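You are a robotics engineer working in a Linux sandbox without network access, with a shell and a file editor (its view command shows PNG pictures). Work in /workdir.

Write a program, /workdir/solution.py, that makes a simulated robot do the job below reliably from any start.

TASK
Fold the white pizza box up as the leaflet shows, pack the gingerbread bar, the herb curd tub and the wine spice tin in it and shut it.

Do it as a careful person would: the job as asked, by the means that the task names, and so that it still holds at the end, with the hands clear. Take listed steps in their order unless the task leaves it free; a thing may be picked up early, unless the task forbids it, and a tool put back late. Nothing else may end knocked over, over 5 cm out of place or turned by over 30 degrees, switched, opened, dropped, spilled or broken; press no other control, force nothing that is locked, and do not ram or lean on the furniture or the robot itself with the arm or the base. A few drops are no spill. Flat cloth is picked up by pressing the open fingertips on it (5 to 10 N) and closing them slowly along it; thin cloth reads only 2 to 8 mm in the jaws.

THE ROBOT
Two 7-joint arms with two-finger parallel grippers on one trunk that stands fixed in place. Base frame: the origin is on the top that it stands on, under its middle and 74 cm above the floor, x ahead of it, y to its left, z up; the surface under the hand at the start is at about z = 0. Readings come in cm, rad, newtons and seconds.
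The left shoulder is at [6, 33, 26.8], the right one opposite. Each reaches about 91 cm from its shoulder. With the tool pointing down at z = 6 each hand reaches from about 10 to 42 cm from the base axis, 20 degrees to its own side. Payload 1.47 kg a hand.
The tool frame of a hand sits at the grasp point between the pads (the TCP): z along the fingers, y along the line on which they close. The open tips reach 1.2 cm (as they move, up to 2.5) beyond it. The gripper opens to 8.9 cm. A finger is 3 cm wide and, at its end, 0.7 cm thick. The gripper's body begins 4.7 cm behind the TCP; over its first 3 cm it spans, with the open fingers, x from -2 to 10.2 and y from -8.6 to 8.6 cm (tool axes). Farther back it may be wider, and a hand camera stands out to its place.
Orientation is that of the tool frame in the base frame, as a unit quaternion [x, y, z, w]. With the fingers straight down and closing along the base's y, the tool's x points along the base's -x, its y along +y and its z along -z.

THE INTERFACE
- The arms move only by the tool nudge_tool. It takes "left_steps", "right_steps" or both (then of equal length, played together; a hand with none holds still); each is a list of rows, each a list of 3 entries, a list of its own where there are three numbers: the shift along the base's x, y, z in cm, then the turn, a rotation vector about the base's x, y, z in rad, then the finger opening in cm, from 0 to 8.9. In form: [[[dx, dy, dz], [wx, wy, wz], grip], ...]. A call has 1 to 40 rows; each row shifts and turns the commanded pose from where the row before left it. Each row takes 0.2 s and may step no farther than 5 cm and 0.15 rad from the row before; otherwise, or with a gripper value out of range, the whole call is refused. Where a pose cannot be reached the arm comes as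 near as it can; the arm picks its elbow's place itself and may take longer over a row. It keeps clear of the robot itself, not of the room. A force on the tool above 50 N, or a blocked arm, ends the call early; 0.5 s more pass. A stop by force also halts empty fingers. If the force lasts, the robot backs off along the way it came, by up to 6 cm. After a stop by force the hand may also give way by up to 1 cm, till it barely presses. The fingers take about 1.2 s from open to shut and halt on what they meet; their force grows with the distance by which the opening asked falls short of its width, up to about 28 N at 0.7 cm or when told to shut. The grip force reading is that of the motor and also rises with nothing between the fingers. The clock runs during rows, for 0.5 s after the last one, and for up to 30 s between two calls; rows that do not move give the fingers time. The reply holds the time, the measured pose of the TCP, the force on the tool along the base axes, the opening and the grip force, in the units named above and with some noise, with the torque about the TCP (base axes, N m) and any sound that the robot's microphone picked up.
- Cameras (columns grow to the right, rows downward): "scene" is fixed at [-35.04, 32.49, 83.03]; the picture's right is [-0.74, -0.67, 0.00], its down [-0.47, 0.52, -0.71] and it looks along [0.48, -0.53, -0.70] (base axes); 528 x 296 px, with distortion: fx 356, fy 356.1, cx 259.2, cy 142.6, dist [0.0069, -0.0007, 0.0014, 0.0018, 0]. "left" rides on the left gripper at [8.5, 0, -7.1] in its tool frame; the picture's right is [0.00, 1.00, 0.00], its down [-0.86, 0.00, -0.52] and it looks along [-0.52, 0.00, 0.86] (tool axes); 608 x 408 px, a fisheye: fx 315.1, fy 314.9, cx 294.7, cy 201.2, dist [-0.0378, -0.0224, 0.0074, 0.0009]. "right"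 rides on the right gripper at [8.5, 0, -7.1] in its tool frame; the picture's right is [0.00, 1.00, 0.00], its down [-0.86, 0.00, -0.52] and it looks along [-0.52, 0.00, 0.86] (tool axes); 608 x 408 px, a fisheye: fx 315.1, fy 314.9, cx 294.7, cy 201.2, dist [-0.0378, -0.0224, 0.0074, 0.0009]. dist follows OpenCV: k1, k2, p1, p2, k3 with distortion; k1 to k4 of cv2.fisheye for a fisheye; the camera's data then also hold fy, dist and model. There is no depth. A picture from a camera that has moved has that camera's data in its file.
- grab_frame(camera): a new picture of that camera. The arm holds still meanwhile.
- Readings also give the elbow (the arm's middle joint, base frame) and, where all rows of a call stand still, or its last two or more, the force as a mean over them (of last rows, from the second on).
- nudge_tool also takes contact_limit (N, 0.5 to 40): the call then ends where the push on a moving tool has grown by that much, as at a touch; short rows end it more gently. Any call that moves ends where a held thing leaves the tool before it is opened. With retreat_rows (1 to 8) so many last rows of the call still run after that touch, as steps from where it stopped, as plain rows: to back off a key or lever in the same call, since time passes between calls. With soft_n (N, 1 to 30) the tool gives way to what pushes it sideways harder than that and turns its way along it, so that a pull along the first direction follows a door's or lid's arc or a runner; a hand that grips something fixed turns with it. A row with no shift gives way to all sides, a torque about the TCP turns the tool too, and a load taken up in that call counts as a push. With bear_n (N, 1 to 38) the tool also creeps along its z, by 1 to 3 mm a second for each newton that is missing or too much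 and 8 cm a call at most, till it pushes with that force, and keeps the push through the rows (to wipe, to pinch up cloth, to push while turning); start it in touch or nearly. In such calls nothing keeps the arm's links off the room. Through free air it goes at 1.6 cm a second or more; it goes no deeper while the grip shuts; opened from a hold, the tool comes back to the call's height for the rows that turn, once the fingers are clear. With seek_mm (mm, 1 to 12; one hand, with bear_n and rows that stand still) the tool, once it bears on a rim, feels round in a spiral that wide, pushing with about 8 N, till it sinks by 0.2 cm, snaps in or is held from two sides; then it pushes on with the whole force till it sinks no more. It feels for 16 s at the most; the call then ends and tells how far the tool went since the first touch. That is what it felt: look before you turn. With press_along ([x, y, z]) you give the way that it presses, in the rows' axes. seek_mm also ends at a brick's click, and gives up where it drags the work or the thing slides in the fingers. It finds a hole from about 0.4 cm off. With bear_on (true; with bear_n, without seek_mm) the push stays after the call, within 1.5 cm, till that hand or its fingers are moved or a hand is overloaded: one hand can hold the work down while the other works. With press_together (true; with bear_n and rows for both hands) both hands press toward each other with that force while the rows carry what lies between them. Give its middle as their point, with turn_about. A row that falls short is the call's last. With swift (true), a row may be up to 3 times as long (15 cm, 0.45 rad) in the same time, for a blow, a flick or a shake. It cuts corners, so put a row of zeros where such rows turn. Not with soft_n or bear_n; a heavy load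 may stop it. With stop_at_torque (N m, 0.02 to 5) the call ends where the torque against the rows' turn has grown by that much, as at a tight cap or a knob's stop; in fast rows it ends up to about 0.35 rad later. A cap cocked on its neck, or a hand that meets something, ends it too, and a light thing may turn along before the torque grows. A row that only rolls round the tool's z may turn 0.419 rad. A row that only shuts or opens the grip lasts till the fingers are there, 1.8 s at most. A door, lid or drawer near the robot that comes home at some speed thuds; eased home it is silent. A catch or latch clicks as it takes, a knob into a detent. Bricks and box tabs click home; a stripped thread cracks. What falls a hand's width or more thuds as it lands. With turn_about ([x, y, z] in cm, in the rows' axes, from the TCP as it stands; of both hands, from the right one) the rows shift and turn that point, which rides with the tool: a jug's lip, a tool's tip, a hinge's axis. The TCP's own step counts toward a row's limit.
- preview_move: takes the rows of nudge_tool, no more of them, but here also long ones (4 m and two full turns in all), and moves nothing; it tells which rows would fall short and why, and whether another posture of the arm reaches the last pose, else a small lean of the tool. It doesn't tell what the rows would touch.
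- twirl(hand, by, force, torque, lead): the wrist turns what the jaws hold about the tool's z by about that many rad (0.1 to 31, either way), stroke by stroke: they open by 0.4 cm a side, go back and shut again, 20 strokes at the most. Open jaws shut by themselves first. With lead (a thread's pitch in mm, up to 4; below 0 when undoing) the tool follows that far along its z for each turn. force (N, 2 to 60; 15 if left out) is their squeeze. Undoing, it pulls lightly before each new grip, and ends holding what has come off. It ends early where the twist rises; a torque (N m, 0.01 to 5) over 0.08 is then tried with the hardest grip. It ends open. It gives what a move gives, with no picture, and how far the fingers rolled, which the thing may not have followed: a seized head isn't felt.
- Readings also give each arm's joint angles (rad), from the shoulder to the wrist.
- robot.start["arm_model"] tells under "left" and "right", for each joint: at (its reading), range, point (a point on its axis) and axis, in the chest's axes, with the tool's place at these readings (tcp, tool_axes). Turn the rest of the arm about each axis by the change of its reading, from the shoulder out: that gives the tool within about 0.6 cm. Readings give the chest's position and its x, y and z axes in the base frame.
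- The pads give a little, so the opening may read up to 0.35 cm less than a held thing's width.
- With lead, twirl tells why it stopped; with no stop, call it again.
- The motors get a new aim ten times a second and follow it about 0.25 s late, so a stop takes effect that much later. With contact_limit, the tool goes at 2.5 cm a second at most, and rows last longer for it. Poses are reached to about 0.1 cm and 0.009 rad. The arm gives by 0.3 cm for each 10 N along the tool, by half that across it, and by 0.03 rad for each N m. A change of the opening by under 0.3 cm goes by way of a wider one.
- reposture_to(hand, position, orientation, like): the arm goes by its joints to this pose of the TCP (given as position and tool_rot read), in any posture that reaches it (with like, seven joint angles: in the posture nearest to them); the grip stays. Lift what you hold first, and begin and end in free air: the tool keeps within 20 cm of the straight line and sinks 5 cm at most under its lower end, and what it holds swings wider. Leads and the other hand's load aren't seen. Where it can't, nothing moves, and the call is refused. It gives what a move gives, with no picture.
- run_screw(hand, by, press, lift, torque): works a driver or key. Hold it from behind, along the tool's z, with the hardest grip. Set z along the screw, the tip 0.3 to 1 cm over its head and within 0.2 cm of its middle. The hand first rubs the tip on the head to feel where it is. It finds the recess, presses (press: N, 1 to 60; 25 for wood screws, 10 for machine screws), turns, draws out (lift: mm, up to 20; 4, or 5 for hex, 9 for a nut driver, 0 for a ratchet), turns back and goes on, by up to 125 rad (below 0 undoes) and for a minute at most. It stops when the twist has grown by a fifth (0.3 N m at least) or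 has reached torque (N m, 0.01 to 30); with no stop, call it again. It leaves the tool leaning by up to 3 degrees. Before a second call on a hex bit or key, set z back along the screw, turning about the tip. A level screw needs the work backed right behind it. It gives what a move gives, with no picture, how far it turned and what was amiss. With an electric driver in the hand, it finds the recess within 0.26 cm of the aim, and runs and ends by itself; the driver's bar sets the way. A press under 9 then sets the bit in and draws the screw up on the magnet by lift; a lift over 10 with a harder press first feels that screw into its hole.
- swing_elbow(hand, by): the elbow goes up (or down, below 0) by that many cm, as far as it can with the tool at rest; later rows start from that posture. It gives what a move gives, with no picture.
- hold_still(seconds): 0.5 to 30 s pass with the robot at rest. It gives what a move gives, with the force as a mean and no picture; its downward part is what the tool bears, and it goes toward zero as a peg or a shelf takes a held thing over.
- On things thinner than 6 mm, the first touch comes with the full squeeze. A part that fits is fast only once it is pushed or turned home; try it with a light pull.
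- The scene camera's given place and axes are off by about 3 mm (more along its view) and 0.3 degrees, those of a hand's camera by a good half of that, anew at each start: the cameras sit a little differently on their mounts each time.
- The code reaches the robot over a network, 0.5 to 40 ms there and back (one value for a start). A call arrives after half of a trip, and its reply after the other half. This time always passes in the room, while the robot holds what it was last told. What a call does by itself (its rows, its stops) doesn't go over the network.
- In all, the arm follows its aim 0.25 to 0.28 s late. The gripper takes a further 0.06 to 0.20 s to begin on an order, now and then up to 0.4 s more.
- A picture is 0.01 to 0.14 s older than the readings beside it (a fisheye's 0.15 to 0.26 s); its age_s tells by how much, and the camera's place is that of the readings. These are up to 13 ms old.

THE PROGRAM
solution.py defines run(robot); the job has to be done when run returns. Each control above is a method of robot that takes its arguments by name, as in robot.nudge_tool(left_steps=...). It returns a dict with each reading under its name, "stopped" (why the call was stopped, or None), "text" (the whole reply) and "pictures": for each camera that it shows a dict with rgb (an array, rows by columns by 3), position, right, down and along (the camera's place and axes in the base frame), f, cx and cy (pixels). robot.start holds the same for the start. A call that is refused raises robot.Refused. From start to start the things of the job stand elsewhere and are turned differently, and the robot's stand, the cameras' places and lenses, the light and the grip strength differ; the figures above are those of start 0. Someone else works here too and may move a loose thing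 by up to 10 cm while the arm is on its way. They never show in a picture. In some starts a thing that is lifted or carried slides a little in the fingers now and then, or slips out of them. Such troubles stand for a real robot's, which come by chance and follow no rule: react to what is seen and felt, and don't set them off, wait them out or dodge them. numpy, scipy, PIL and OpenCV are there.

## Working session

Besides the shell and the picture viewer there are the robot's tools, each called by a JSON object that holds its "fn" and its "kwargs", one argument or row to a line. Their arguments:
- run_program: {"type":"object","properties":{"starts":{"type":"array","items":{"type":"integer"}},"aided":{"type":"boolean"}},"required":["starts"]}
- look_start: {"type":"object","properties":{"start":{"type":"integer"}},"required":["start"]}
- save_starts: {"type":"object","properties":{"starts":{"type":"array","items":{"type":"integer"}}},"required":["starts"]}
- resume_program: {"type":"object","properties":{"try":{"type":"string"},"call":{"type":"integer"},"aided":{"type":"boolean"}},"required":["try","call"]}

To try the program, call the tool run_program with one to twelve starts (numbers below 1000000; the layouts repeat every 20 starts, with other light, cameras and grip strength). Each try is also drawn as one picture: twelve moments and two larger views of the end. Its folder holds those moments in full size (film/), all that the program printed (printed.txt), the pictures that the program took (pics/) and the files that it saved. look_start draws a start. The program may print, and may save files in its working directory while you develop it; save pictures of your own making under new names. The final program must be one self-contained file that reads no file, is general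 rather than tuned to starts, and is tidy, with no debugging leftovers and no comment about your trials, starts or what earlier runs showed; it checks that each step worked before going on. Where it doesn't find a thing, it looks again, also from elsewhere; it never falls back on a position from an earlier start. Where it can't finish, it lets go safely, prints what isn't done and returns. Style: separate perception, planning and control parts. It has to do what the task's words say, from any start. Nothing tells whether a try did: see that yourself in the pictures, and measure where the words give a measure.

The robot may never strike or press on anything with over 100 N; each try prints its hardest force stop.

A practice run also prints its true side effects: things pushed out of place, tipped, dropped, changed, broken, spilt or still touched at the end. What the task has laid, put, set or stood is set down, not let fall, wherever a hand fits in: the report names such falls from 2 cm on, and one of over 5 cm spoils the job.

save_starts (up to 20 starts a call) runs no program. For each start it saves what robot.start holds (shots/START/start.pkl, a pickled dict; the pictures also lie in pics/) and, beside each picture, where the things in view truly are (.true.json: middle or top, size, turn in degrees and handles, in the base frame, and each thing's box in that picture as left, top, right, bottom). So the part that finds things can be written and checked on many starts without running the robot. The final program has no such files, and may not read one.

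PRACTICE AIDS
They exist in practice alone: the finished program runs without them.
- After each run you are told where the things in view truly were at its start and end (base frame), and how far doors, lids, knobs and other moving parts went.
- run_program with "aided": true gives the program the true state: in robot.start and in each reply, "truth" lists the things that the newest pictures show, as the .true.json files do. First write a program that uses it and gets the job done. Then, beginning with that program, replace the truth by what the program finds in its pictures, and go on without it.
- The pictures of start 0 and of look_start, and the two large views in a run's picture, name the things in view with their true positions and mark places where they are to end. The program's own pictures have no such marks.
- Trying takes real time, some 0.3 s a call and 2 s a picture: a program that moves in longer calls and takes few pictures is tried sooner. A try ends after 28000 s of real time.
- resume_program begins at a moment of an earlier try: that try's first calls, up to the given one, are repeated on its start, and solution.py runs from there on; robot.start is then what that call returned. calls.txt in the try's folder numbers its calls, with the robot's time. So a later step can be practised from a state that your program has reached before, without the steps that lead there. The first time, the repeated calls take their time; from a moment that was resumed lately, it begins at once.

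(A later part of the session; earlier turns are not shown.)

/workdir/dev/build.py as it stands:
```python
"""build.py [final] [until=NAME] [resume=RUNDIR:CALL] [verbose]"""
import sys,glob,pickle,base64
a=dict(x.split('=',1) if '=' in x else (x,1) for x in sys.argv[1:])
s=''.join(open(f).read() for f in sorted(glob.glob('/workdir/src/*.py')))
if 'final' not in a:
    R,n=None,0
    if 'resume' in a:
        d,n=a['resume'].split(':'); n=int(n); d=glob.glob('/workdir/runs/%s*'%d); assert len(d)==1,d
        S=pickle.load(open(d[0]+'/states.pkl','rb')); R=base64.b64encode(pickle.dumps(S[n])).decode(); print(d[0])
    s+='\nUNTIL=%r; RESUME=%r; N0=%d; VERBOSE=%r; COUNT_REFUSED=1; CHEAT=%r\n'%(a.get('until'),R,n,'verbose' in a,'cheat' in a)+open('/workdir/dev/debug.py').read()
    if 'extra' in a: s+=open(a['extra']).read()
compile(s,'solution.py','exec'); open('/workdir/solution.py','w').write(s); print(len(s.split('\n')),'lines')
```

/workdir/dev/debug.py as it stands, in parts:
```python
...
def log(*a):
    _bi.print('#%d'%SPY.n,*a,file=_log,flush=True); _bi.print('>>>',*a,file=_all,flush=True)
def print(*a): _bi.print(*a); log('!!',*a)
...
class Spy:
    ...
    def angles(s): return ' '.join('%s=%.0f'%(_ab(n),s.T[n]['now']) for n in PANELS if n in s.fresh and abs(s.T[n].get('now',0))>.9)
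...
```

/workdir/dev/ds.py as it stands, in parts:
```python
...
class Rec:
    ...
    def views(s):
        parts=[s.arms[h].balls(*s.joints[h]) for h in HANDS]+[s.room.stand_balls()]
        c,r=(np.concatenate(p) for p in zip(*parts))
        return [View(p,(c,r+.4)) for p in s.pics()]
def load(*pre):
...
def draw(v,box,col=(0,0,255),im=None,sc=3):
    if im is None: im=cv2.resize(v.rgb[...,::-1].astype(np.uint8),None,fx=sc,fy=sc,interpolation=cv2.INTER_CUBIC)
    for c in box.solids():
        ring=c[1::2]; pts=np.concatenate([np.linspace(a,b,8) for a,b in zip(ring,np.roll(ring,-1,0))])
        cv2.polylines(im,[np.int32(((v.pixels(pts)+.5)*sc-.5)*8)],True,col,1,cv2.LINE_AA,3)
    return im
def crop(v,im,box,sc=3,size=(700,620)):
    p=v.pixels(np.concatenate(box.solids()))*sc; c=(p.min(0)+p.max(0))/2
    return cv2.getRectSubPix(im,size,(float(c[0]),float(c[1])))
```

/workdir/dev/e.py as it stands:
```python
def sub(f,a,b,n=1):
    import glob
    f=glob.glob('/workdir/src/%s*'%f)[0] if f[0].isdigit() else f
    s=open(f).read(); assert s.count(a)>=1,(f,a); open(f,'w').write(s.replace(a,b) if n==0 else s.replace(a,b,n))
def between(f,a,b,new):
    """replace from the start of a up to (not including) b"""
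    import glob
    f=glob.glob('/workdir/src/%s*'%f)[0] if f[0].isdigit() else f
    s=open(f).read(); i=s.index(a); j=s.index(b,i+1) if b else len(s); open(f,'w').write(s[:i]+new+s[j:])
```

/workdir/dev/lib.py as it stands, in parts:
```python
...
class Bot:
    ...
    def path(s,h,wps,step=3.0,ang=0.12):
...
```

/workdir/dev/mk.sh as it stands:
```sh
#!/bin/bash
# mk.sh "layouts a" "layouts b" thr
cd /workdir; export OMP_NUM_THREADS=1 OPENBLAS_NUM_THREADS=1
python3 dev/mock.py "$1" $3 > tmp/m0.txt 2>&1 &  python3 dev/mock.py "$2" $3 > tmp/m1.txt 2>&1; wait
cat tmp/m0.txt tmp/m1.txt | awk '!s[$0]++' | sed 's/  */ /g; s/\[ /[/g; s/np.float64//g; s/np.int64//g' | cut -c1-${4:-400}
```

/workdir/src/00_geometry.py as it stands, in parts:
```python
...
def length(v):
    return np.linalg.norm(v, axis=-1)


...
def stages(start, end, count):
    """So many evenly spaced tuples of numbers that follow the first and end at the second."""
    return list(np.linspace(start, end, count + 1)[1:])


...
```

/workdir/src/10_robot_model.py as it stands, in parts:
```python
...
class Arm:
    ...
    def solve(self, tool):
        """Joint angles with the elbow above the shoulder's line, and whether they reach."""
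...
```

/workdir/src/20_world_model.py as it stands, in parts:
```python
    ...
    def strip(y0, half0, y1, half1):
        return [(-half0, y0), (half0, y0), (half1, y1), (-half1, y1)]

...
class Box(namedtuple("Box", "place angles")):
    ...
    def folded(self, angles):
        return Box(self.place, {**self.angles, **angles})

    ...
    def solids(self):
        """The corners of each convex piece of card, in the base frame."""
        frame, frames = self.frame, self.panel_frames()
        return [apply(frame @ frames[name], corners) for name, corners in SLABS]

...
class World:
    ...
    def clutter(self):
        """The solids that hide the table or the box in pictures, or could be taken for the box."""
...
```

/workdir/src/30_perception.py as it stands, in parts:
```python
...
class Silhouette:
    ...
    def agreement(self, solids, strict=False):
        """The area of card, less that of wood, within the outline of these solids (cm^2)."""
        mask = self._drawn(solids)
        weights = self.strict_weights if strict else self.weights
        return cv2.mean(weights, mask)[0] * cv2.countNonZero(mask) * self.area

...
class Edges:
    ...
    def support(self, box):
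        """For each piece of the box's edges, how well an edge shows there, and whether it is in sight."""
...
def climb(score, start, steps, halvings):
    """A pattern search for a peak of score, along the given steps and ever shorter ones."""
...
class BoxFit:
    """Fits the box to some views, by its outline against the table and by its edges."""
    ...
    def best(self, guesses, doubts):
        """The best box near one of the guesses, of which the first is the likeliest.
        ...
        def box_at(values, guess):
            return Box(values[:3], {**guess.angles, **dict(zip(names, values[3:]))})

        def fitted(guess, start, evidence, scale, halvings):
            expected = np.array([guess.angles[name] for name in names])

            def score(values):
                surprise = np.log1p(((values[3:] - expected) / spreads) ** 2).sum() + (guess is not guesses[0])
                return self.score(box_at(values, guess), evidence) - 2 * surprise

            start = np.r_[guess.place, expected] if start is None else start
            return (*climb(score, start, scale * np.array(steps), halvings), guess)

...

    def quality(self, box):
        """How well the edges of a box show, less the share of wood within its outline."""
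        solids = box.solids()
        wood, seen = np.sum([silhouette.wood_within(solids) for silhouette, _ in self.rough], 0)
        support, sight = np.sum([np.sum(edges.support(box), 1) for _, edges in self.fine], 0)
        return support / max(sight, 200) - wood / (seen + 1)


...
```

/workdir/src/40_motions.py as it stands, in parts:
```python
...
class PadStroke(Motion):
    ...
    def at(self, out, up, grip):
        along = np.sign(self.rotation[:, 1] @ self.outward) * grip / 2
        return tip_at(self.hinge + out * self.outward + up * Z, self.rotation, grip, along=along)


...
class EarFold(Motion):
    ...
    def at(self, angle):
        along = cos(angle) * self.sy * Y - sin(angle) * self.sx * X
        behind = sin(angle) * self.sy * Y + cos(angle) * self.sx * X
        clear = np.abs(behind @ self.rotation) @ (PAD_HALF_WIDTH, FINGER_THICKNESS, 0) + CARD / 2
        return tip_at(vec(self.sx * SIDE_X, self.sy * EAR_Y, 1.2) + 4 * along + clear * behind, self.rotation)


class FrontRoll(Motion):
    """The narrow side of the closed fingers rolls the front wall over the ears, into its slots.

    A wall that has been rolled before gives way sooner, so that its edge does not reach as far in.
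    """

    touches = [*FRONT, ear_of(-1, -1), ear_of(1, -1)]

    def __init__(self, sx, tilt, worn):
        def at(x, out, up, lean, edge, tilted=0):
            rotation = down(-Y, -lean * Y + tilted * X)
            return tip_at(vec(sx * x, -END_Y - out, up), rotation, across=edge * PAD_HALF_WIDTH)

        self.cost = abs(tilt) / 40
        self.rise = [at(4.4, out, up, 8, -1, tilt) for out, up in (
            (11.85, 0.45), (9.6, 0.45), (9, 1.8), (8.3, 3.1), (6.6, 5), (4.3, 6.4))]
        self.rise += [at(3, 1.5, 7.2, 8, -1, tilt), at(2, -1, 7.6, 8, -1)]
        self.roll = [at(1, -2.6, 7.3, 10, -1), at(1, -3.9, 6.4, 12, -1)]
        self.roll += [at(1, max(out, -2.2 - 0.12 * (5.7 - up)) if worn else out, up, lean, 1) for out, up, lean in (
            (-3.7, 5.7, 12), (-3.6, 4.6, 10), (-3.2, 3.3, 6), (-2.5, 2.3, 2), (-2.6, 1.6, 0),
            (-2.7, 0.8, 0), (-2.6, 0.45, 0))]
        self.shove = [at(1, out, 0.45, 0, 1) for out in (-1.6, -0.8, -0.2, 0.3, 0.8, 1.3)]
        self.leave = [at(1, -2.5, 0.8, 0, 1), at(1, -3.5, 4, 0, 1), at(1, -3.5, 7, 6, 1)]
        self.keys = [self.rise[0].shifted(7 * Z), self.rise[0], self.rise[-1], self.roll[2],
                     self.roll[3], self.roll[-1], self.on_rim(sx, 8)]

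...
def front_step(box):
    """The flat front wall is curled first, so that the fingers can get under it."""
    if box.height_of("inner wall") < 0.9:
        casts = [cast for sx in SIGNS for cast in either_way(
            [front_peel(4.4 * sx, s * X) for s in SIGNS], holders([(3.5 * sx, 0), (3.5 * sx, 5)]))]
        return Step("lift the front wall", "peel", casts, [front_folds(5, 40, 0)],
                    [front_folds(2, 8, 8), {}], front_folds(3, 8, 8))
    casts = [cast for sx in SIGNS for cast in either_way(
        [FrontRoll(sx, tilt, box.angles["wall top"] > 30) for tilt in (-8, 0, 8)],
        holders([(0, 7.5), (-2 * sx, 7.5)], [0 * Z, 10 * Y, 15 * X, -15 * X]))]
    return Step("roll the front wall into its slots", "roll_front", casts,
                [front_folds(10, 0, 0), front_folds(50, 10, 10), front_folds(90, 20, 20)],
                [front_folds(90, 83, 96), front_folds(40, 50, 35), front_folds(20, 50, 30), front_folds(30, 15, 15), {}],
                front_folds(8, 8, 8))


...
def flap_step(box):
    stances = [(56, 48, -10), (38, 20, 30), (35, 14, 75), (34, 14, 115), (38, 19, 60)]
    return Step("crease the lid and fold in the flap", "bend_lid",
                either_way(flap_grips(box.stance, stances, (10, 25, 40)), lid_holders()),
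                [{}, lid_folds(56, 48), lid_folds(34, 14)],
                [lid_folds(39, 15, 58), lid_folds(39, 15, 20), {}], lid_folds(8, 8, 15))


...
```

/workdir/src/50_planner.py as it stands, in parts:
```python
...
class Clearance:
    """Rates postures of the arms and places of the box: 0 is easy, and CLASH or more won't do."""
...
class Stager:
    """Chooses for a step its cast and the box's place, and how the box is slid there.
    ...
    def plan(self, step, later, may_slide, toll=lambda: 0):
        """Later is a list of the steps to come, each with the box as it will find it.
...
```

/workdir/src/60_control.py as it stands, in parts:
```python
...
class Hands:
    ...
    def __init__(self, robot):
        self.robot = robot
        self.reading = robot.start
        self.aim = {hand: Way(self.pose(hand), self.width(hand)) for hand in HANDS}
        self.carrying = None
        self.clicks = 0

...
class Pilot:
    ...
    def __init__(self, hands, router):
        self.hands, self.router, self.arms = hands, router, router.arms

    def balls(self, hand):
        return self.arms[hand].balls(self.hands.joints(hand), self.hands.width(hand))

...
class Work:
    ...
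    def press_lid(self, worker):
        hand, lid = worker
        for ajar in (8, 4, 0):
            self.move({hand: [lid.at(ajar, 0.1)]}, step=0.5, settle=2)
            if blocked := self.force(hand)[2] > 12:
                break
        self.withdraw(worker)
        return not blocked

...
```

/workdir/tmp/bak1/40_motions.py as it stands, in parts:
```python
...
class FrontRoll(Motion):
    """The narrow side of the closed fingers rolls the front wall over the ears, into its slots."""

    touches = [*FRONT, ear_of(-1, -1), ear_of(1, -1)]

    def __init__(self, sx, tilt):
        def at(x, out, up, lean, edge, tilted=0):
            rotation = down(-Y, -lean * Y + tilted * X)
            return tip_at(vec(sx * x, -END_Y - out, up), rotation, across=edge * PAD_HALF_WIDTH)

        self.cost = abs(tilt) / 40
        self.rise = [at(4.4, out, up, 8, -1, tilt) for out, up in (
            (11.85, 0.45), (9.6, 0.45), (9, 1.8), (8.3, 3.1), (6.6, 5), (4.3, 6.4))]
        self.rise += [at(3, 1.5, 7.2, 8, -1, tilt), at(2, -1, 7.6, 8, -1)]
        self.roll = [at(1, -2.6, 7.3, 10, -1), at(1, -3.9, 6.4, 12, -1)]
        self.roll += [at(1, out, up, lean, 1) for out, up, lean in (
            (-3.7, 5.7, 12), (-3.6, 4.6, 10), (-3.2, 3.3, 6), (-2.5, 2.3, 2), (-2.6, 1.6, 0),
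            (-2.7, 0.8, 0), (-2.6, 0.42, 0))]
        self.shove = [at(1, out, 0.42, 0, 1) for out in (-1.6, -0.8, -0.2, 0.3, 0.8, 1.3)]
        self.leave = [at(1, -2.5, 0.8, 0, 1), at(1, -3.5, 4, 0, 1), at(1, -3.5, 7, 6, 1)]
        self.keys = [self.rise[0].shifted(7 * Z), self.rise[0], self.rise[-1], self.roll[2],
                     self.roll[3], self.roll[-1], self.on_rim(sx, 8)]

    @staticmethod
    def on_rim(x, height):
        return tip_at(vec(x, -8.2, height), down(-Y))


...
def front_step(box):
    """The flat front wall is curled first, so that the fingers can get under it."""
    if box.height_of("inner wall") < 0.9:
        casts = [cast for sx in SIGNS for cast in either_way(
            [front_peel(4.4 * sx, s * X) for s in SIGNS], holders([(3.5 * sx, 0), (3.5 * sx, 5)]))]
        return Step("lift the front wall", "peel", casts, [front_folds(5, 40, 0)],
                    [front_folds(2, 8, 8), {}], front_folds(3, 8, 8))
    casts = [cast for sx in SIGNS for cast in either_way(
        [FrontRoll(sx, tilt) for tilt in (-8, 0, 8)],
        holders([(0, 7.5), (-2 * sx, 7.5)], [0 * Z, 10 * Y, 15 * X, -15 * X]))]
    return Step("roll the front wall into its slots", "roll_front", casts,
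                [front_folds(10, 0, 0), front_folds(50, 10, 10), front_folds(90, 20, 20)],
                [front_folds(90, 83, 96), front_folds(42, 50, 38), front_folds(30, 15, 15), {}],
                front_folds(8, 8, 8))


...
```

View /workdir/runs/061_start5/film.png

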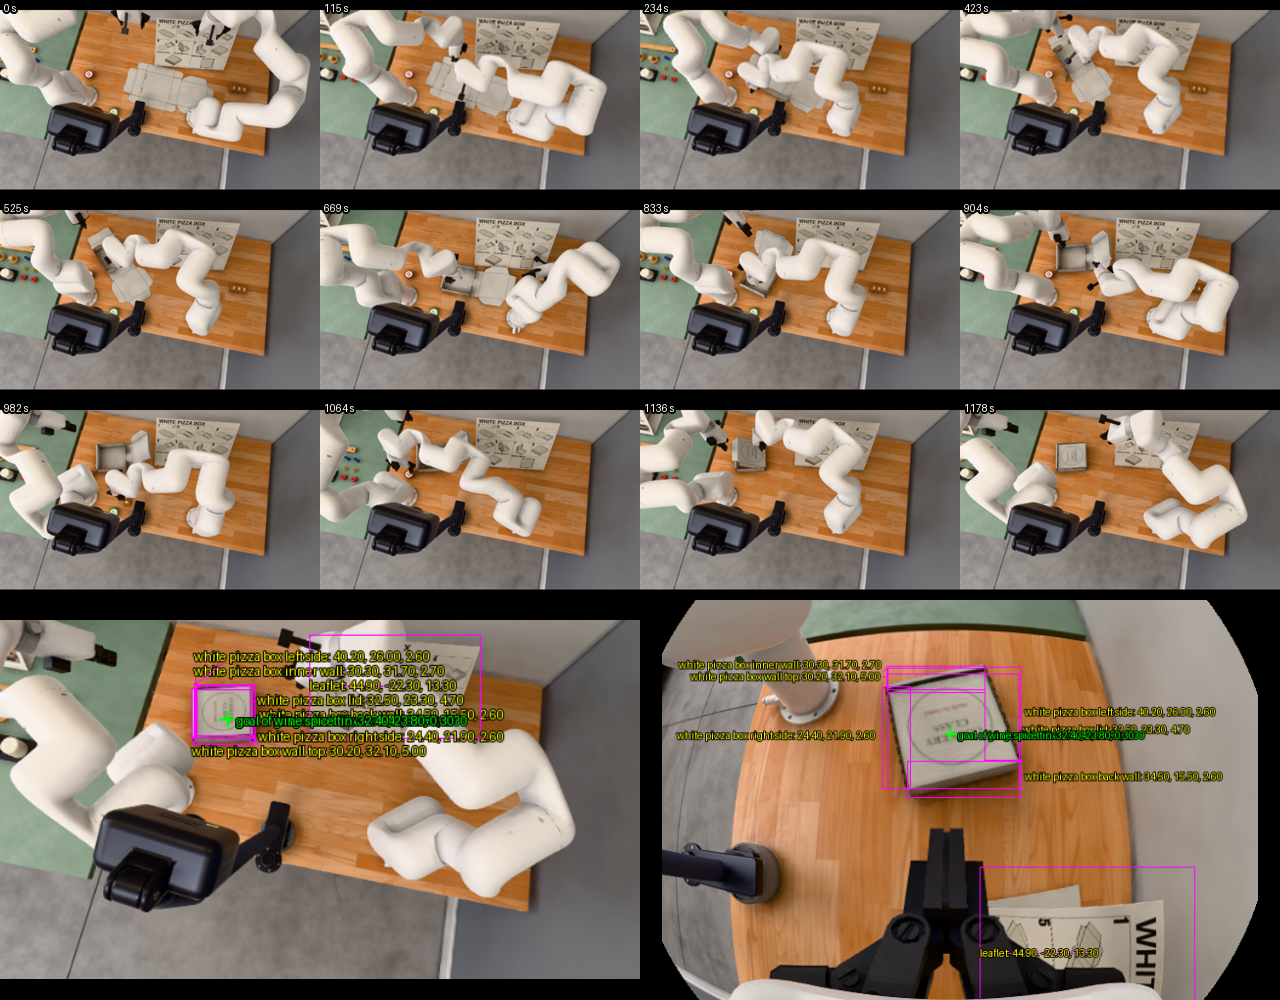

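```bash
cd /workdir; export OMP_NUM_THREADS=1 OPENBLAS_NUM_THREADS=1; cat > dev/show.py <<'E'
"""show.py RUN TAGN : views with truth (green) and fit (red)"""
import sys; sys.path.insert(0,'/workdir/dev')
from ds import *
r=[r for r in load(sys.argv[1]) if r.n==int(sys.argv[2])][-1]; V=r.views()
oc=list(getattr(r,'outcomes',[{}])); db=dict(getattr(r,'doubts',()))
g=[r.world.box.folded(x) for x in oc]; f=BoxFit(V,r.room,g,r.world.clutter()); b=f.best(g,db)
print(b.place,{n:round(b.angles[n]) for n in db},'q%.2f'%f.quality(b))
for x in (b,r.true): print([(round(s.agreement(x.solids()),1),round(float(e.support(x)[0].sum()),1)) for s,e in f.fine])
sc=2; ims=[crop(v,draw(v,b,sc=sc) if len(sys.argv)>3 else cv2.resize(v.rgb[...,::-1].astype(np.uint8),None,fx=sc,fy=sc),b,sc,(560,520)) for v in V]
cv2.imwrite('/workdir/tmp/a.png',np.hstack(ims))
E
python3 dev/show.py 061_start0 328 d
python3 - <<'E'
import sys; sys.path.insert(0,'/workdir/dev')
from ds import *
R=load('061_start5'); r=[r for r in R if r.n>392][0]; print(r.n,r.kind,r.joints)
c=Clearance(r.world,r.arms); st=Stager(c); step=flap_step(r.world.box); p=st.plan(step,[],False); print(p.cost)
(h,g),(o,pr)=p.cast; F=r.world.box.frame; H=r.arms[o].balls(r.arms[o].solve(F@pr.contact.pose)[0],0)
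for s in stages(g.capture,g.stances[0],3)+stages(*g.stances[:2],6):
    q=r.arms[h].solve(F@g.at(s).pose)[0]; B=r.arms[h].balls(q,0); D=length(B[0][:,None]-H[0])-B[1][:,None]-H[1]; print(s,q,'%.1f'%D.min(),np.unravel_index(D.argmin(),D.shape))
E
```

```text
[ 27.6  11.9 165.5] {'right back ear': 1, 'right side': 97} q0.30
[(679.7, 91.0), (1095.1, 133.9), (456.6, 50.4)]
[(681.0, 94.0), (1088.8, 130.6), (462.1, 53.7)]
399 confirm {'left': (array([ 1.1, -0.4, -0. ,  2.8, -0. ,  0.7, -2.1]), 0.01), 'right': (array([-0.4, -0.2,  0. ,  2.5,  0.5,  1.6, -0.7]), 4.98)}
0.7540420847974998
[40.7 18.   0.8] [ 0.1 -0.5 -0.   2.7  0.5  1.5 -0.2] 18.9 (np.int64(0), np.int64(16))
[48.3 33.  -4.6] [ 0.5 -0.4 -0.   2.5  0.4  1.4  0.4] 10.9 (np.int64(8), np.int64(20))
[ 56.  48. -10.] [ 0.8 -0.1 -0.   2.1  0.3  1.5  0.8] 3.7 (np.int64(8), np.int64(20))
[53.  43.3 -3.3] [ 0.8 -0.2 -0.   2.2  0.3  1.5  0.7] 5.3 (np.int64(8), np.int64(20))
[50.  38.7  3.3] [ 0.7 -0.2 -0.   2.3  0.3  1.5  0.7] 7.2 (np.int64(8), np.int64(20))
[47. 34. 10.] [ 0.7 -0.3 -0.   2.3  0.3  1.5  0.6] 9.3 (np.int64(8), np.int64(20))
[44.  29.3 16.7] [ 0.6 -0.4 -0.   2.4  0.3  1.5  0.6] 11.5 (np.int64(8), np.int64(20))
[41.  24.7 23.3] [ 0.6 -0.4 -0.   2.4  0.2  1.5  0.5] 13.6 (np.int64(8), np.int64(20))
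[38. 20. 30.] [ 0.5 -0.4 -0.   2.5  0.2  1.4  0.4] 15.8 (np.int64(8), np.int64(16))
```

View /workdir/tmp/a.png

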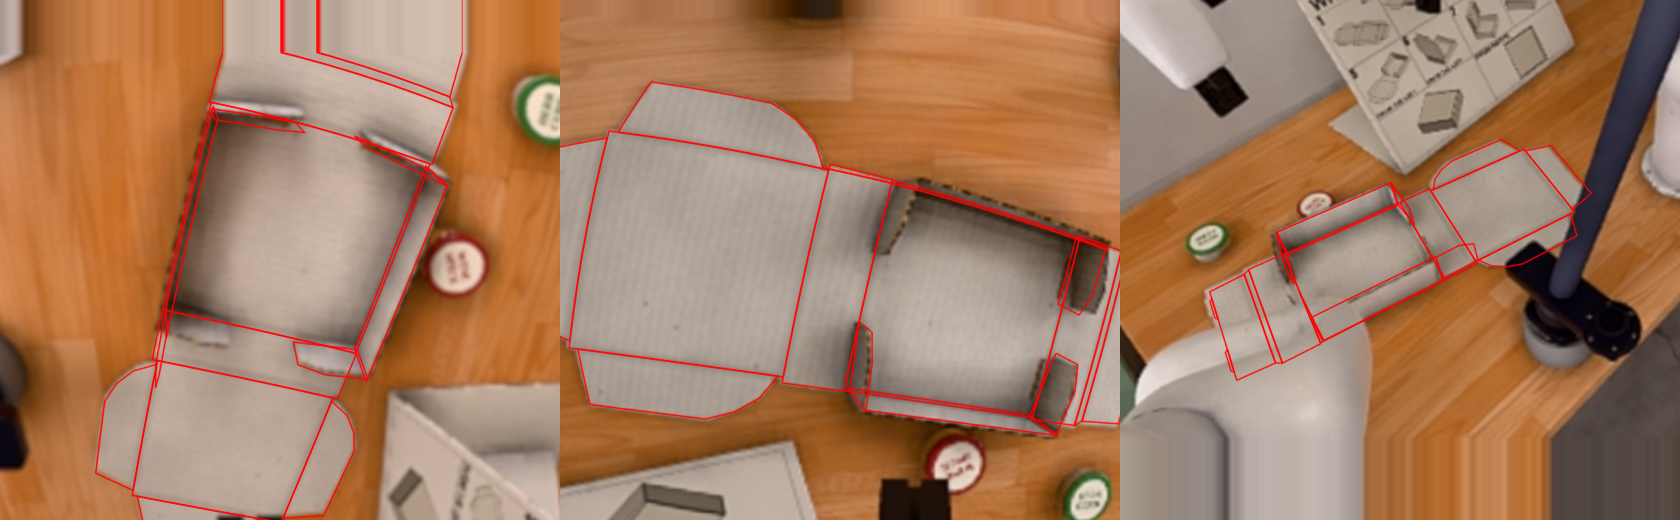

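```bash
cd /workdir; export OMP_NUM_THREADS=1 OPENBLAS_NUM_THREADS=1; python3 - <<'E'
import sys; sys.path.insert(0,'dev')
from e import *
between('30','        def fitted(guess, start','    def quality','''        def fitted(guess):
            expected = np.array([guess.angles[name] for name in names])

            def score(evidence, values):
                surprise = np.log1p(((values[3:] - expected) / spreads) ** 2).sum() + 2 * (guess is not guesses[0])
                return self.score(box_at(values, guess), evidence) - 2 * surprise

            values, _ = climb(partial(score, self.rough), np.r_[guess.place, expected], np.array(steps), 1)
            values, value = climb(partial(score, self.fine), values, np.array(steps) / 4, 1)
            return value, box_at(values, guess)

        return max(map(fitted, guesses), key=lambda result: result[0])[1]

''')
sub('40','''    """The narrow side of the closed fingers rolls the front wall over the ears, into its slots.

    A wall that has been rolled before gives way sooner, so that its edge does not reach as far in.
    """
''','''    """The narrow side of the closed fingers rolls the front wall over the ears, into its slots."""
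''')
sub('40','    def __init__(self, sx, tilt, worn):','    def __init__(self, sx, tilt):')
sub('40','at(1, max(out, -2.2 - 0.12 * (5.7 - up)) if worn else out, up, lean, 1)','at(1, out, up, lean, 1)')
sub('40','[FrontRoll(sx, tilt, box.angles["wall top"] > 30) for tilt','[FrontRoll(sx, tilt) for tilt')
sub('60','for ajar in (8, 4, 0):','for ajar in (8, 4, 1.5):')
E
python3 dev/evb.py 061 | tail -30 | cut -c1-110 | grep -v '\]  q'; python3 dev/build.py; cp -r src tmp/src062; (nohup dev/mk.sh "(2,4,6,8,10,12,14,16,18)" "(7,9,11,13,15,17,19)" 18 700 > tmp/mk.txt 2>&1 &)
```

```text
061/0:103 [-0.  -0.3 -0.5] LS=81(82) LFE=-2(-1) LBE=0(-1) q 0.000 0 0.25 0
061/0:348 [0.2 0.3 0.2] RBE=86(87) RS=96(88?) q 0.000 0 0.30 0
061/0:405 [0.3 0.2 0.2] FW=33(40?) WT=50(48?) IW=42(35) q 0.000 0 0.34 0
061/0:432 [0.3 0.1 0. ] FW=44(50?) WT=53(53) IW=38(46) q 0.000 0 0.34 0
061/0:502 [ 0.1  0.1 -0.5] FW=43(50) WT=52(53) IW=46(46) q 0.000 0 0.31 0
061/5:155 [-0.3 -0.3  0. ] RS=93(92?) RFE=-42(-40) RBE=-41(-40) q 0.000 0 0.28 0
061/5:312 [ 0.1 -0.3 -0.2] FW=89(90?) WT=90(81) IW=99(98?) q 0.000 0 0.33 0
061/5:364 [-0.3 -0.1 -0.2] BW=14(15?) Ld=5(3) F=2(9) tip0.3 q 0.000 0 0.30 0
061/5:392 [-0.3 -0.2  0.2] BW=33(31?) Ld=3(4) F=6(1) tip0.4 q 0.000 0 0.31 0
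061/5:416 [-0.2 -0.1  0.2] BW=34(34?) Ld=12(12) F=19(12) tip0.2 q 0.000 0 0.31 0
061/5:488 [-0.5 -0.1  0. ] LW=68(64) BW=28(31) Ld=20(16) tip0.1 q 0.000 0 0.35 0
061/5:531 [-0.5 -0.2  0.5] RW=62(64) BW=34(34) Ld=14(14) tip0.1 q 0.000 0 0.34 0
061/5:670 [-0.3 -0.1 -0.2] BW=88(88) Ld=83(81) F=85(93) tip0.5 q 0.000 0 0.37 0
061/5:685 [-0.3 -0.1 -0.2] BW=88(88) Ld=92(94) tip0.5 q 0.000 0 0.36 0
54 mean [-0.07 -0.1   0.01] std [0.23 0.15 0.33] ang mean 2.6 t 1.5 q [0.   0.   0.25 0.  ] [0.   0.   0.37 0.
2670 lines
```

{"fn": "run_program", "kwargs": {
  "starts": [8,13],
  "aided": true
}}

```text
start 8: the program ran to its end; ended at 1487 s after 826 calls; force stops 3, the hardest at 64 N; side effects: none; picture: runs/062_start8/film.png
truly, at the start (base frame, cm): white pizza box middle [10.6, -14.9, 0.2], turned -175.0 degrees; gingerbread bar middle [16.3, -57.3, 1.0], turned -49.0 degrees; white pizza box inside top [10.6, -15.1, 0.3], turned -175.0 degrees; herb curd tub middle [24.3, 17.0, 1.3], turned -111.0 degrees; wine spice tin middle [29.6, 6.4, 1.1], turned -75.0 degrees; leaflet middle [40.7, -24.7, 13.3], turned -93.0 degrees; white pizza box left front ear middle [20.2, -2.9, 0.2], turned to -0.0 degrees (shut 90.0, open 0.0); white pizza box left side middle [21.1, -14.1, 0.2], turned to 0.0 degrees (shut 90.0, open 0.0); white pizza box left lid wing middle [21.9, -36.0, 0.2], turned to 0.0 degrees (shut 90.0, open 0.0); white pizza box left back ear middle [22.0, -25.0, 0.2], turned to 0.0 degrees (shut 90.0, open 0.0); white pizza box lid flap middle [13.2, -46.5, 0.2], turned to 0.0 degrees (shut 90.0, open 0.0); white pizza box front wall middle [9.7, -3.9, 0.2], turned to -0.0 degrees (shut 90.0, open 0.0); white pizza box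 wall top middle [9.5, -1.2, 0.2], turned to -0.0 degrees (shut 90.0, open 0.0); white pizza box inner wall middle [9.2, 1.5, 0.2], turned to 0.0 degrees (shut 90.0, open 0.0); white pizza box lid middle [12.4, -36.5, 0.2], turned to 0.0 degrees (shut 90.0, open 0.0)
truly, at the end (base frame, cm): white pizza box middle [26.7, 18.0, 0.2], turned -168.0 degrees; white pizza box lid flap middle [25.2, 25.2, 6.8], turned to 88.3 degrees (shut 90.0, open 0.0); white pizza box wall top middle [25.0, 26.2, 4.9], turned to 95.0 degrees (shut 90.0, open 0.0); white pizza box back wall middle [28.5, 9.3, 2.6], turned to 86.1 degrees (shut 90.0, open 0.0); leaflet middle [40.7, -24.7, 13.3], turned -93.0 degrees; white pizza box lid middle [26.9, 17.0, 6.8], turned to 80.6 degrees (shut 90.0, open 0.0); white pizza box front wall middle [24.9, 26.5, 2.6], turned to 89.4 degrees (shut 90.0, open 0.0); white pizza box right side middle [18.7, 16.3, 2.6], turned to 90.8 degrees (shut 90.0, open 0.0); white pizza box left side middle [34.6, 19.6, 2.6], turned to 91.0 degrees (shut 90.0, open 0.0)
truly, parts that move: white pizza box left front ear turns from 90 (shut) to 0 (open) degrees: -0 at the start, -78.9 to 165.3 on the way, 89.6 at the end; white pizza box left side turns from 90 (shut) to 0 (open) degrees: 0 at the start, 0 to 161.3 on the way, 91 at the end; white pizza box left lid wing turns from 90 (shut) to 0 (open) degrees: 0 at the start, 0 to 124.1 on the way, 88.9 at the end; white pizza box left back ear turns from 90 (shut) to 0 (open) degrees: 0 at the start, -78.9 to 164.4 on the way, 89.4 at the end; white pizza box lid flap turns from 90 (shut) to 0 (open) degrees: 0 at the start, -9.9 to 124.6 on the way, 88.3 at the end; white pizza box front wall turns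 from 90 (shut) to 0 (open) degrees: -0 at the start, -0 to 90.6 on the way, 89.4 at the end; white pizza box wall top turns from 90 (shut) to 0 (open) degrees: -0 at the start, -0.2 to 97.1 on the way, 95 at the end; white pizza box inner wall turns from 90 (shut) to 0 (open) degrees: 0 at the start, 0 to 108.8 on the way, 85.4 at the end
Could not tuck in the flap, as stopped in row 2 (left hand): the force on the tool passed its limit at 64 N (the readings are from after the stop); the commanded pose is now the measured one.
Could not tuck in the flap, as stopped in row 5 (left hand): the force on the tool passed its limit at 53 N (the readings are from after the stop); the commanded pose is now the measured one.
Could not tuck in the flap, as stopped in row 2 (left hand): the force on the tool passed its limit at 58 N (the readings are from after the stop); the commanded pose is now the measured one.
Stopped, as tucking the lid in does not succeed. Not done: tucking the lid in, pressing the lid shut.

start 13: the program ran to its end; ended at 1214 s after 695 calls; force stops 0; side effects: none; picture: runs/062_start13/film.png
truly, at the start (base frame, cm): white pizza box middle [19.1, 12.8, 0.2], turned -179.0 degrees; gingerbread bar middle [31.0, -40.8, 1.0], turned -171.0 degrees; white pizza box inside top [19.1, 12.7, 0.3], turned -179.0 degrees; herb curd tub middle [17.6, 39.6, 1.3], turned 80.0 degrees; wine spice tin middle [44.2, 27.9, 1.1], turned -83.0 degrees; leaflet middle [46.5, -6.1, 13.3], turned -85.0 degrees; white pizza box left front ear middle [29.4, 24.3, 0.2], turned to -0.0 degrees (shut 90.0, open 0.0); white pizza box left back ear middle [29.9, 2.1, 0.2], turned to 0.0 degrees (shut 90.0, open 0.0); white pizza box left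 lid wing middle [29.2, -8.9, 0.2], turned to 0.0 degrees (shut 90.0, open 0.0); white pizza box inner wall middle [18.7, 29.3, 0.2], turned to 0.0 degrees (shut 90.0, open 0.0); white pizza box left side middle [29.7, 13.1, 0.2], turned to 0.0 degrees (shut 90.0, open 0.0); white pizza box wall top middle [18.7, 26.6, 0.2], turned to -0.0 degrees (shut 90.0, open 0.0); white pizza box front wall middle [18.8, 23.9, 0.2], turned to -0.0 degrees (shut 90.0, open 0.0); white pizza box back wall middle [19.4, 1.8, 0.2], turned to -0.0 degrees (shut 90.0, open 0.0)
truly, at the end (base frame, cm): white pizza box middle [22.6, 10.2, 0.2], turned -179.0 degrees; white pizza box lid flap middle [22.5, 17.5, 6.8], turned to 88.4 degrees (shut 90.0, open 0.0); white pizza box wall top middle [22.5, 18.5, 4.9], turned to 92.0 degrees (shut 90.0, open 0.0); white pizza box lid middle [22.6, 9.1, 6.8], turned to 80.5 degrees (shut 90.0, open 0.0); white pizza box front wall middle [22.4, 18.8, 2.6], turned to 89.4 degrees (shut 90.0, open 0.0); white pizza box back wall middle [22.7, 1.3, 2.6], turned to 86.0 degrees (shut 90.0, open 0.0); white pizza box right lid wing middle [14.8, 9.7, 5.1], turned to 88.3 degrees (shut 90.0, open 0.0); leaflet middle [46.5, -6.1, 13.3], turned -85.0 degrees; white pizza box right side middle [14.5, 10.0, 2.6], turned to 90.4 degrees (shut 90.0, open 0.0); white pizza box left side middle [30.7, 10.3, 2.6], turned to 91.0 degrees (shut 90.0, open 0.0)
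truly, parts that move: white pizza box left front ear turns from 90 (shut) to 0 (open) degrees: -0 at the start, -78.9 to 161.2 on the way, 89.6 at the end; white pizza box left back ear turns from 90 (shut) to 0 (open) degrees: 0 at the start, -78.8 to 161.5 on the way, 89.4 at the end; white pizza box left lid wing turns from 90 (shut) to 0 (open) degrees: 0 at the start, 0 to 125.4 on the way, 89 at the end; white pizza box inner wall turns from 90 (shut) to 0 (open) degrees: 0 at the start, 0 to 107.2 on the way, 87.2 at the end; white pizza box left side turns from 90 (shut) to 0 (open) degrees: 0 at the start, 0 to 161.3 on the way, 91 at the end; white pizza box wall top turns from 90 (shut) to 0 (open) degrees: -0 at the start, -0 to 97.3 on the way, 92 at the end; white pizza box front wall turns from 90 (shut) to 0 (open) degrees: -0 at the start, -0 to 90.6 on the way, 89.4 at the end; white pizza box back wall turns from 90 (shut) to 0 (open) degrees: -0 at the start, -2.7 to 90.5 on the way, 86 at the end
Stopped, as pressing the lid shut does not succeed. Not done: pressing the lid shut.
```

```bash
cd /workdir; cat > dev/lg.sh <<'E'
#!/bin/bash
# compact log: one line per step
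for r in /workdir/runs/$1*; do basename $r; python3 - $r/log.txt <<'P'
import sys,re
o=''
for l in open(sys.argv[1]):
    l=re.sub(r' +',' ',l.strip()); n,_,t=l.partition(' '); t=t.replace('[ ','[').replace(' ]',']')
    if t.startswith('=='): o+='\n'+n+' '+re.sub(r' t\d+$','',t[3:]).replace(' the','').replace('fold in ','').replace('fold ','')[:22]+':'
    elif t.startswith('saw'):
        t=re.sub(r'^saw \[[^]]*\]','',t); t=re.sub(r' err \[-?0\.[0-4]? -?0\.[0-4]? -?0\.\d?\]','',t)
        t=re.sub(r' \w+=(-?\d+)\((-?\d+)\??\)',lambda m:(' '+m[0].split('=')[0].strip()+m[2]) if abs(int(m[1])-int(m[2]))<7 else m[0],t); o+=t
    elif t.startswith('STOP'): pass
    elif t.startswith('slide'): o+=' >'+re.sub(r'slide (\w):\w+ (\w:\w+ )?to ','',t).replace('. ',' ')
    elif t.startswith('carry'): o+=' '+re.sub(r'carry \w+ (\w+ )?(bar|tub|tin)','carry',t).split(' err')[0].replace('. ',' ')
    else: o+=' '+re.sub(r'Could not .*?, as ','X ',t).split('; the commanded')[0].split(' (the readings')[0].split('Not done')[0][:130]
print(o)
P
done
E
chmod +x dev/lg.sh; dev/lg.sh 062; cat tmp/mk.txt
```

```text
062_start13

#13 lift left side: LS20
#41 up left side: LS92 LFE-40 LBE-40
#67 lift right side: >[24 12 165.] c0.0+0.5 RS17
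#113 up right side: RS91 RFE-39 RBE-39
#139 left front ear: >[20 0 180.] c0.1+0.9 LS88 LFE83
#176 right front ear: RS87 RFE82
#196 left back ear: LS87 LBE82
#215 right back ear: RS87 RBE83
#234 lift front wall: >[24 8 165.] c0.3+1.1 FW0 WT10 IW6
#277 roll front wall into i: FW89 WT=91(83) IW96
#305 lift lid: >[20 4 180.] c0.0+0.5 moved [0. 1. 0.] BW15 Ld4 F9
#356 raise back wall and li: BW31 Ld5 F0
#384 crease lid and flap: BW35 Ld16 F58
#411 left wing: BW35 Ld15 LW64
#435 right wing: >[20 -8 270.] c0.6+0.1 BW32 Ld16 RW64
#477 pack gingerbread bar: carry right 0 24 c3.6 [31 -40.8 10.] to [24.6 -7.1] at [0. 4.6 -179.5]
#502 pack herb curd tub: carry right 330 24 c3.5 [17.6 39.6 0.] to [17.7 -10.5] at [3.6 -2.3 -269.5]
#529 pack wine spice tin: carry left 240 0 c2.7 [44.3 28.2 0.] to [17.7 -4.7] at [-3.4 -2.3 -269.2]
#552 lower lid with its win: >[22 8 180.] c0.5+1.2 BW80 Ld58 F58 NOT felt right
#593 tuck in flap: moved [0.2 2. 2.] BW86 Ld80 F88
#612 press lid shut: IW=99(89) BW86 Ld80 NOT felt right
#625 press lid shut: IW=99(89) BW86 Ld80 NOT felt right
#639 press lid shut: IW=99(88) BW86 Ld80 NOT felt right
#653 press lid shut: IW=99(87) BW86 Ld80 NOT felt right
#667 press lid shut: IW=99(87) BW86 Ld80 NOT felt right
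#681 press lid shut: IW=99(87) BW86 Ld80 NOT felt right !! Stopped, as pressing the lid shut does not succeed.  END cpu 147 real 1668 FW=89 WT=92 BW=86 Ld=80 F=88 LS=91 RS=90 RW=88
062_start8

#13 lift left side: >[12 -12 165.] c1.3+2.3 moved [0.3 -1.6 9.2] LS19
#57 up left side: >[12 -4 180.] c2.1+3.1 moved [0.4 -3.1 -3.2] cast L:SideFold R:Press c13.5 ['wine spice tin'] >[12 -4 180.] c2.2+3.1 moved [0.3 -0.4 -1.8] cast L:SideFold R:Press c5.1 ['wine spice tin'] carry right 0 0 c1.0 [29.5 6.5 0.] to [42 28.] LS92 LFE-40 LBE-40
#140 lift right side: >[24 16 165.] c4.1+2.6 ['herb curd tub', 'wine spice tin'] carry left 315 12 c1.1 [24.5 17 0.] to [50 23.6] >[22 4 165.] c0.1+0.5 RS19
#208 up right side: >[26 8 150.] c0.0+0.2 RS91 RFE-39 RBE-39
#253 left front ear: LS87 LFE85
#273 right front ear: >[22 -4 165.] c0.6+2.2 RS87 RFE83
#313 left back ear: >[26 8 135.] c0.1+0.9 LS88 LBE84
#352 right back ear: RS87 RBE84
#373 lift front wall: FW0 WT6 IW12
#399 roll front wall into i: FW90 WT81 IW98
#429 lift lid: >[24 8 165.] c0.0+3.2 moved [0.6 0.9 0.5] BW15 Ld4 F9
#481 raise back wall and li: BW31 Ld5 F0
#509 crease lid and flap: cast R:FlapGrip L:Press c4.0 BW35 Ld19 F58
#537 left wing: >[26 20 285.] c0.5+0.0 BW34 Ld19 LW64
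#580 right wing: BW34 Ld19 RW64
#608 pack gingerbread bar: carry right 180 24 c4.8 [16.3 -57.2 132.] to [30.7 20.6] at [-0.2 4.7 -180.8]
#632 pack herb curd tub: >[24 20 270.] c0.0+2.3 carry left 60 24 c10.1 [50.1 24.1 0.] to [21.8 15.8] carry left 60 24 c46.5 [50.1 24.1 0.] to [22 0.1] at [3.3 -2.4 -269.8]
#676 pack wine spice tin: >[26 20 195.] c0.0+2.3 carry left 0 12 c2.6 [42.1 28.1 0.] to [28.8 23.3] at [-3.4 -2.3 -195.2]
#717 lower lid with its win: BW81 Ld59 F=68(57)
#738 tuck in flap: moved [-0.1 1.9 1.] BW86 Ld80 F88
#757 tuck in flap: !! X stopped in row 2 (left hand): the force on the tool passed its limit at 64 N moved [0.3 -1.4 -2.] WT=83(95) IW=98(85) BW86 Ld81 F88 NOT felt right
#776 tuck in flap: !! X stopped in row 5 (left hand): the force on the tool passed its limit at 53 N moved [0.5 -1.3 -1.5] WT=83(95) BW86 Ld81 F88 NOT felt right
#794 tuck in flap: !! X stopped in row 2 (left hand): the force on the tool passed its limit at 58 N moved [0.2 -1.6 -1.8] WT=83(95) BW86 Ld81 F88 NOT felt right
#813 press lid shut: WT=83(95) BW86 Ld81 NOT felt right !! Stopped, as tucking the lid in does not succeed.  END cpu 194 real 2023 FW=89 WT=95 BW=86 Ld=81 F=88 LS=91 RS=91
 carry 2 gingerbread bar 33 Pick(cost=(1.3182903047520762), hand='right', turn=(0), pitch=24) npicks 1 [11.6 -58.3 233. ] box [20. 8. 255.] to [24.8 7.7 3.4] strain 0.1 ok True j7 [0.4 -0.1 -0.3 -0.2 -0.1] leaf 1.7(9, 18) wall 9.2(0, 20) mast 10.9(24, 25) ped 8.3(9, 24) box -0.4 other 149.9 wrist 20.6 load 0.4 goods [16.4, 17.2]
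2 69s v1 sight 0.95 0.82 >18,-12,150(0) peelR3 sideR2 wR:46,24(1) >26,16,165(1) peelR0 sideR0 earL0 >24,-4,165(0) earL2 earR3 >28,12,165(0) earR0 peelL0 rontL1 lidR1 lidR3 lidR1 >20,8,255(0) wingL0 wingR0 pkR0 gR:20,-19(4) pkR0 gL:24,6(3) >26,12,180(0) pkR1 hR:22,14(3) pkR1 wL:29,14(2) lidL1 flapL1 lidL0
Could not pack the gingerbread bar, as there is no room to carry the gingerbread bar.
4 81s v0 sight 0.95 0.82 >28,0,165(1) peelL1 sideL0 peelR1 sideR1 earL0 earL2 >30,8,165(0) earR0 earR0 peelL0 rontL1 lidR0 lidR1 lidR1 >26,8,255(0) wingL0 wingR0 pkR0 pkR0 >34,16,255(0) pkR0 gR:38,14(8) pkR1 hR:30,13(4) pkR1 wR:32,19(3) lidL0 flapR0 lidL0
6 75s v1 sight 0.97 1.00 gR:26,-52(2) peelL0 sideL0 >24,4,180(0) peelR1 sideL2 earL1 >26,-8,180(0) earL1 >24,4,180(0) earR1 earR1 peelL3 rontL2 lidR0 lidR1 lidR1 >20,8,270(0) wingL0 wingR0 pkR0 gR:24,8(7) pkR1 hR:17,4(3) pkR1 wL:17,11(3) lidL2 flapL1 lidL0
8 111s v2 sight 0.96 0.93 >12,-8,165(1) peelL2 sideL3 hL:46,28(1) wL:38,52(1) >24,16,165(0) peelR1 sideR1 earL1 >30,8,135(0) earL3 >26,8,135(0) earR1 earR1 peelL0 rontL1 >24,8,165(1) lidR3 lidR4 lidR3 >26,20,285(0) wingL0 wingL0 pkR0 gR:30,21(5) >28,20,255(0) pkR1 hL:24,17(6) pkR1 wL:26,23(3) lidL1 flapR2 lidL0
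 carry 10 gingerbread bar 213 Pick(cost=(2.465783602879072), hand='right', turn=(0), pitch=24) npicks 1 [8.5 -56.4 238. ] box [22. 12. 255.] to [26.8 11.7 3.4] strain 25.7 ok True j7 [0.3 -0.2 -0.1 -0.2 -0.1] leaf 3.3(7, 18) wall 1.5(0, 20) mast 9.8(17, 8) ped 0.1(7, 0) box 1.5 other 148.7 wrist 12.1 load 1.0 goods [12.4, 26.6]
 carry 10 gingerbread bar 36 Pick(cost=(2.465783602879072), hand='right', turn=(0), pitch=24) npicks 1 [8.5 -56.4 238. ] box [22. 12. 255.] to [13.6 -11.7 3.1] strain 1.8 ok True j7 [0.3 0.2 0.4 0.5 -0. ] leaf 15.9(24, 9) wall 1.5(0, 20) mast 0.4(21, 18) ped 3.5(18, 21) box 5.2 other 141.3 wrist 16.6 load 12.8 goods [30.3, 50.9]
10 67s v1 sight 0.95 0.90 peelR3 sideL1 >26,0,150(0) peelR3 sideR2 wL:34,52(1) >34,24,135(0) earL0 earL1 earR0 earR1 peelL0 rontL1 >26,8,165(1) lidR2 lidR2 lidR2 >22,12,255(0) wingL0 wingR1 pkR0 gR:13,-12(36) pkR0 gL:26,10(2) pkR1 hR:18,9(3) pkR1 wL:20,15(3) lidL1 flapL1 lidL0
12 85s v0 sight 0.96 0.82 peelR1 sideR3 >24,-12,180(0) peelL0 sideL3 >22,-8,165(1) earL4 earL2 >26,8,165(0) earR1 earR1 peelL0 rontL1 lidR1 lidR1 lidR2 wL:50,24(1) >30,20,285(0) wingL0 wingL0 pkR0 gR:34,21(2) pkR1 hR:28,16(2) >26,12,195(0) pkR1 wL:28,15(2) lidL0 flapL1 lidR0
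14 61s v1 sight 0.97 0.93 peelR1 sideR3 >22,-12,195(0) peelL3 sideL4 hR:42,28(1) >20,-4,195(0) earL1 >22,0,180(0) earL2 earR1 earR2 >26,-20,180(0) peelL2 rontL2 lidR2 lidR0 lidR0 >18,-12,285(0) wingL1 wingR0 pkL0 gR:22,-10(4) pkL1 hL:16,-15(3) pkL1 wL:14,-9(2) lidL2 flapR4 lidL0
 route left 73 [18.4 34.7 37.2] [18.4 34.7 37.2] [16.2 -11.5 17.8] [-0.7 -0.7 0. 2.3 0.3 2.2 2.5] [1.3 0. 0. 2.2 -0. 1. 1.5] leaf 14.7(33, 18) wall 22.1(33, 13) mast -1.2(26, 17) ped 0.7(16, 7) box 92.0 other 1.0 wrist 13.6 | other at [26.1 7.4 44.2]
Could not lift the left side, as there is no free way for the left hand.
16 51s v12 sight 0.99 0.97 ~l73 ~l73 ~l73 ~l73 ~l73 ~l73 FAIL folding the left side does not succeed
18 67s v5 sight 0.98 1.00 >16,4,180(1) peelL1 sideL1 >22,8,180(0) peelR2 >22,4,180(2) sideL8 >20,0,180(0) earL4 earL3 earR1 earR3 >20,8,165(0) peelL3 rontL3 >22,12,180(0) lidR1 >18,4,180(0) lidR1 lidR1 wingR1 >20,-12,270(0) wingR0 pkL0 gR:24,-12(5) pkL1 hL:17,-15(3) pkL1 wR:17,-8(2) lidL5 flapR3 lidL0
7 80s v1 sight 0.96 0.93 peelR1 >20,-12,165(2) sideR1 >24,-12,180(0) peelL0 sideL1 hL:50,28(1) >32,12,135(0) earL1 earL2 earR0 earR0 peelL0 rontL1 >30,4,165(0) lidR0 lidR0 lidR0 >20,-8,270(0) wingL0 wingR0 pkL0 gR:24,-8(3) pkL1 hL:17,-11(2) pkL1 wR:17,-4(2) lidL2 flapR1 lidR0
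 carry 9 gingerbread bar 164 Pick(cost=(2.078925179830821), hand='right', turn=(0), pitch=24) npicks 1 [3. -48.8 220. ] box [18. 16. 255.] to [22.8 15.7 3.4] strain 0.9 ok True j7 [0.3 0. -0.2 -0.2 -0.1] leaf -1.5(8, 18) wall 9.0(1, 20) mast 9.2(24, 28) ped 5.5(1, 21) box -1.9 other 145.8 wrist 18.2 load 0.1 goods [17.4, 16.9]
 carry 9 gingerbread bar 22 Pick(cost=(2.078925179830821), hand='right', turn=(0), pitch=24) npicks 1 [3. -48.8 220. ] box [18. 16. 255.] to [19.2 -10.3 3.1] strain 1.8 ok True j7 [0.3 -0.1 -0.5 -0.3 -0.1] leaf 0.7(10, 18) wall 6.8(2, 20) mast 8.5(24, 8) ped 5.1(14, 23) box 3.4 other 145.8 wrist 16.6 load 11.6 goods [19.4, 36.1]
 carry 9 herb curd tub 31 Pick(cost=(4.622018022576982), hand='left', turn=(345), pitch=0) npicks 1 [0.4 10. 58. ] box [18. 16. 255.] to [14.9 13.4 3.3] strain 23.6 ok True j7 [2.6 2.6 2.6 2.6 2.5] leaf 16.5(24, 9) wall 40.8(24, 9) mast 1.9(0, 5) ped 2.2(17, 23) box 1.5 other 177.7 wrist 13.5 load 0.8 goods [27.5]
 route left 223 [20.9 36.2 34. ] [20.9 36.2 34. ] [37.5 28.4 52.6] [-1.1 -0.7 0. 2.5 0.5 2.1 -2.7] [0.2 0.1 0. 1. -0. 2.4 1.7] leaf 21.1(12, 8) wall 12.0(33, 20) mast 10.4(0, 28) ped 6.0(0, 9) box 16.3 other -3.9 wrist 19.7 | other at [16.8 20.6 10.2]
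9 60s v2 sight 0.96 0.97 >16,-8,165(1) peelR2 sideR3 wL:42,36(1) >24,12,165(1) peelR2 sideR1 earL1 >20,-3,165(0) earL3 earR4 >24,12,150(1) earR1 peelL0 rontL2 >20,4,180(5) lidR1 lidR2 lidR1 >18,16,255(0) wingL0 wingR4 pkR0 gR:18,-11(22) pkR0 gR:22,14(2) pkR1 hL:18,-11(9) pkR1 hR:14,13(2) pkR1 wR:16,19(4) ~l223 FAIL there is no free way for the left hand
11 77s v1 sight 0.97 0.82 peelR2 sideR2 hL:46,28(1) >28,11,165(0) peelR1 sideR0 earL0 >26,-4,165(0) earL1 >26,16,165(0) earL1 earR2 peelL0 rontL2 >20,4,180(0) lidR0 lidR1 lidR1 >24,16,255(0) wingL0 wingR1 pkR0 gR:15,-8(3) pkR0 gL:28,14(2) pkR1 hL:20,13(3) pkR1 wR:22,19(3) lidL1 flapR1 lidR0
13 100s v1 sight 0.98 0.95 peelL1 sideL2 >24,12,165(0) peelR1 sideR2 >20,0,180(0) earL1 earL3 earR1 earR3 >24,12,165(0) peelL1 rontL2 >20,4,180(0) lidR0 lidR1 lidR1 wingR1 >20,-8,270(0) wingR0 pkL0 gR:24,-8(4) pkL1 ~r9 hR:17,-11(3) pkL1 wL:17,-4(3) lidL3 flapR1 lidR0
15 75s v3 sight 0.95 0.82 >12,-12,165(1) peelL2 sideL4 hR:46,24(1) wL:38,52(1) >22,4,165(0) peelR0 >24,8,150(0) sideR0 earL0 >20,-4,165(1) earL3 >26,4,135(1) earR1 earR1 peelL0 rontL1 >20,4,180(5) lidR2 lidR1 lidR1 >18,8,255(0) wingL0 wingR1 pkR0 gR:22,6(6) pkR1 hR:14,5(3) pkR1 wL:16,11(2) >34,24,255(0) lidL1 flapR0 lidL0
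17 68s v0 sight 0.95 0.88 peelR4 sideR3 peelR1 gR:26,-52(3) >22,4,180(0) sideL4 earL1 >22,0,180(0) earL2 earR1 >24,4,180(0) earR1 peelL4 rontL3 lidR0 lidR1 lidR1 >20,8,270(0) wingL0 wingR1 pkR0 gR:24,8(7) pkR1 hR:17,4(3) pkR1 wL:17,11(3) lidL2 flapL1 lidL0
19 74s v1 sight 0.94 0.88 >18,-8,165(1) peelR1 sideL1 hL:50,32(1) >30,12,150(0) peelR1 sideR0 earL0 >22,-4,165(1) earL2 >26,8,150(0) earR1 earR0 peelL0 rontL1 >20,4,180(0) lidR0 lidR1 lidR1 >30,20,285(0) wingL0 wingL0 pkR0 gR:34,21(3) >32,20,270(0) pkR1 hL:29,16(5) pkR1 wR:29,23(2) lidL1 flapR0 lidR0
```

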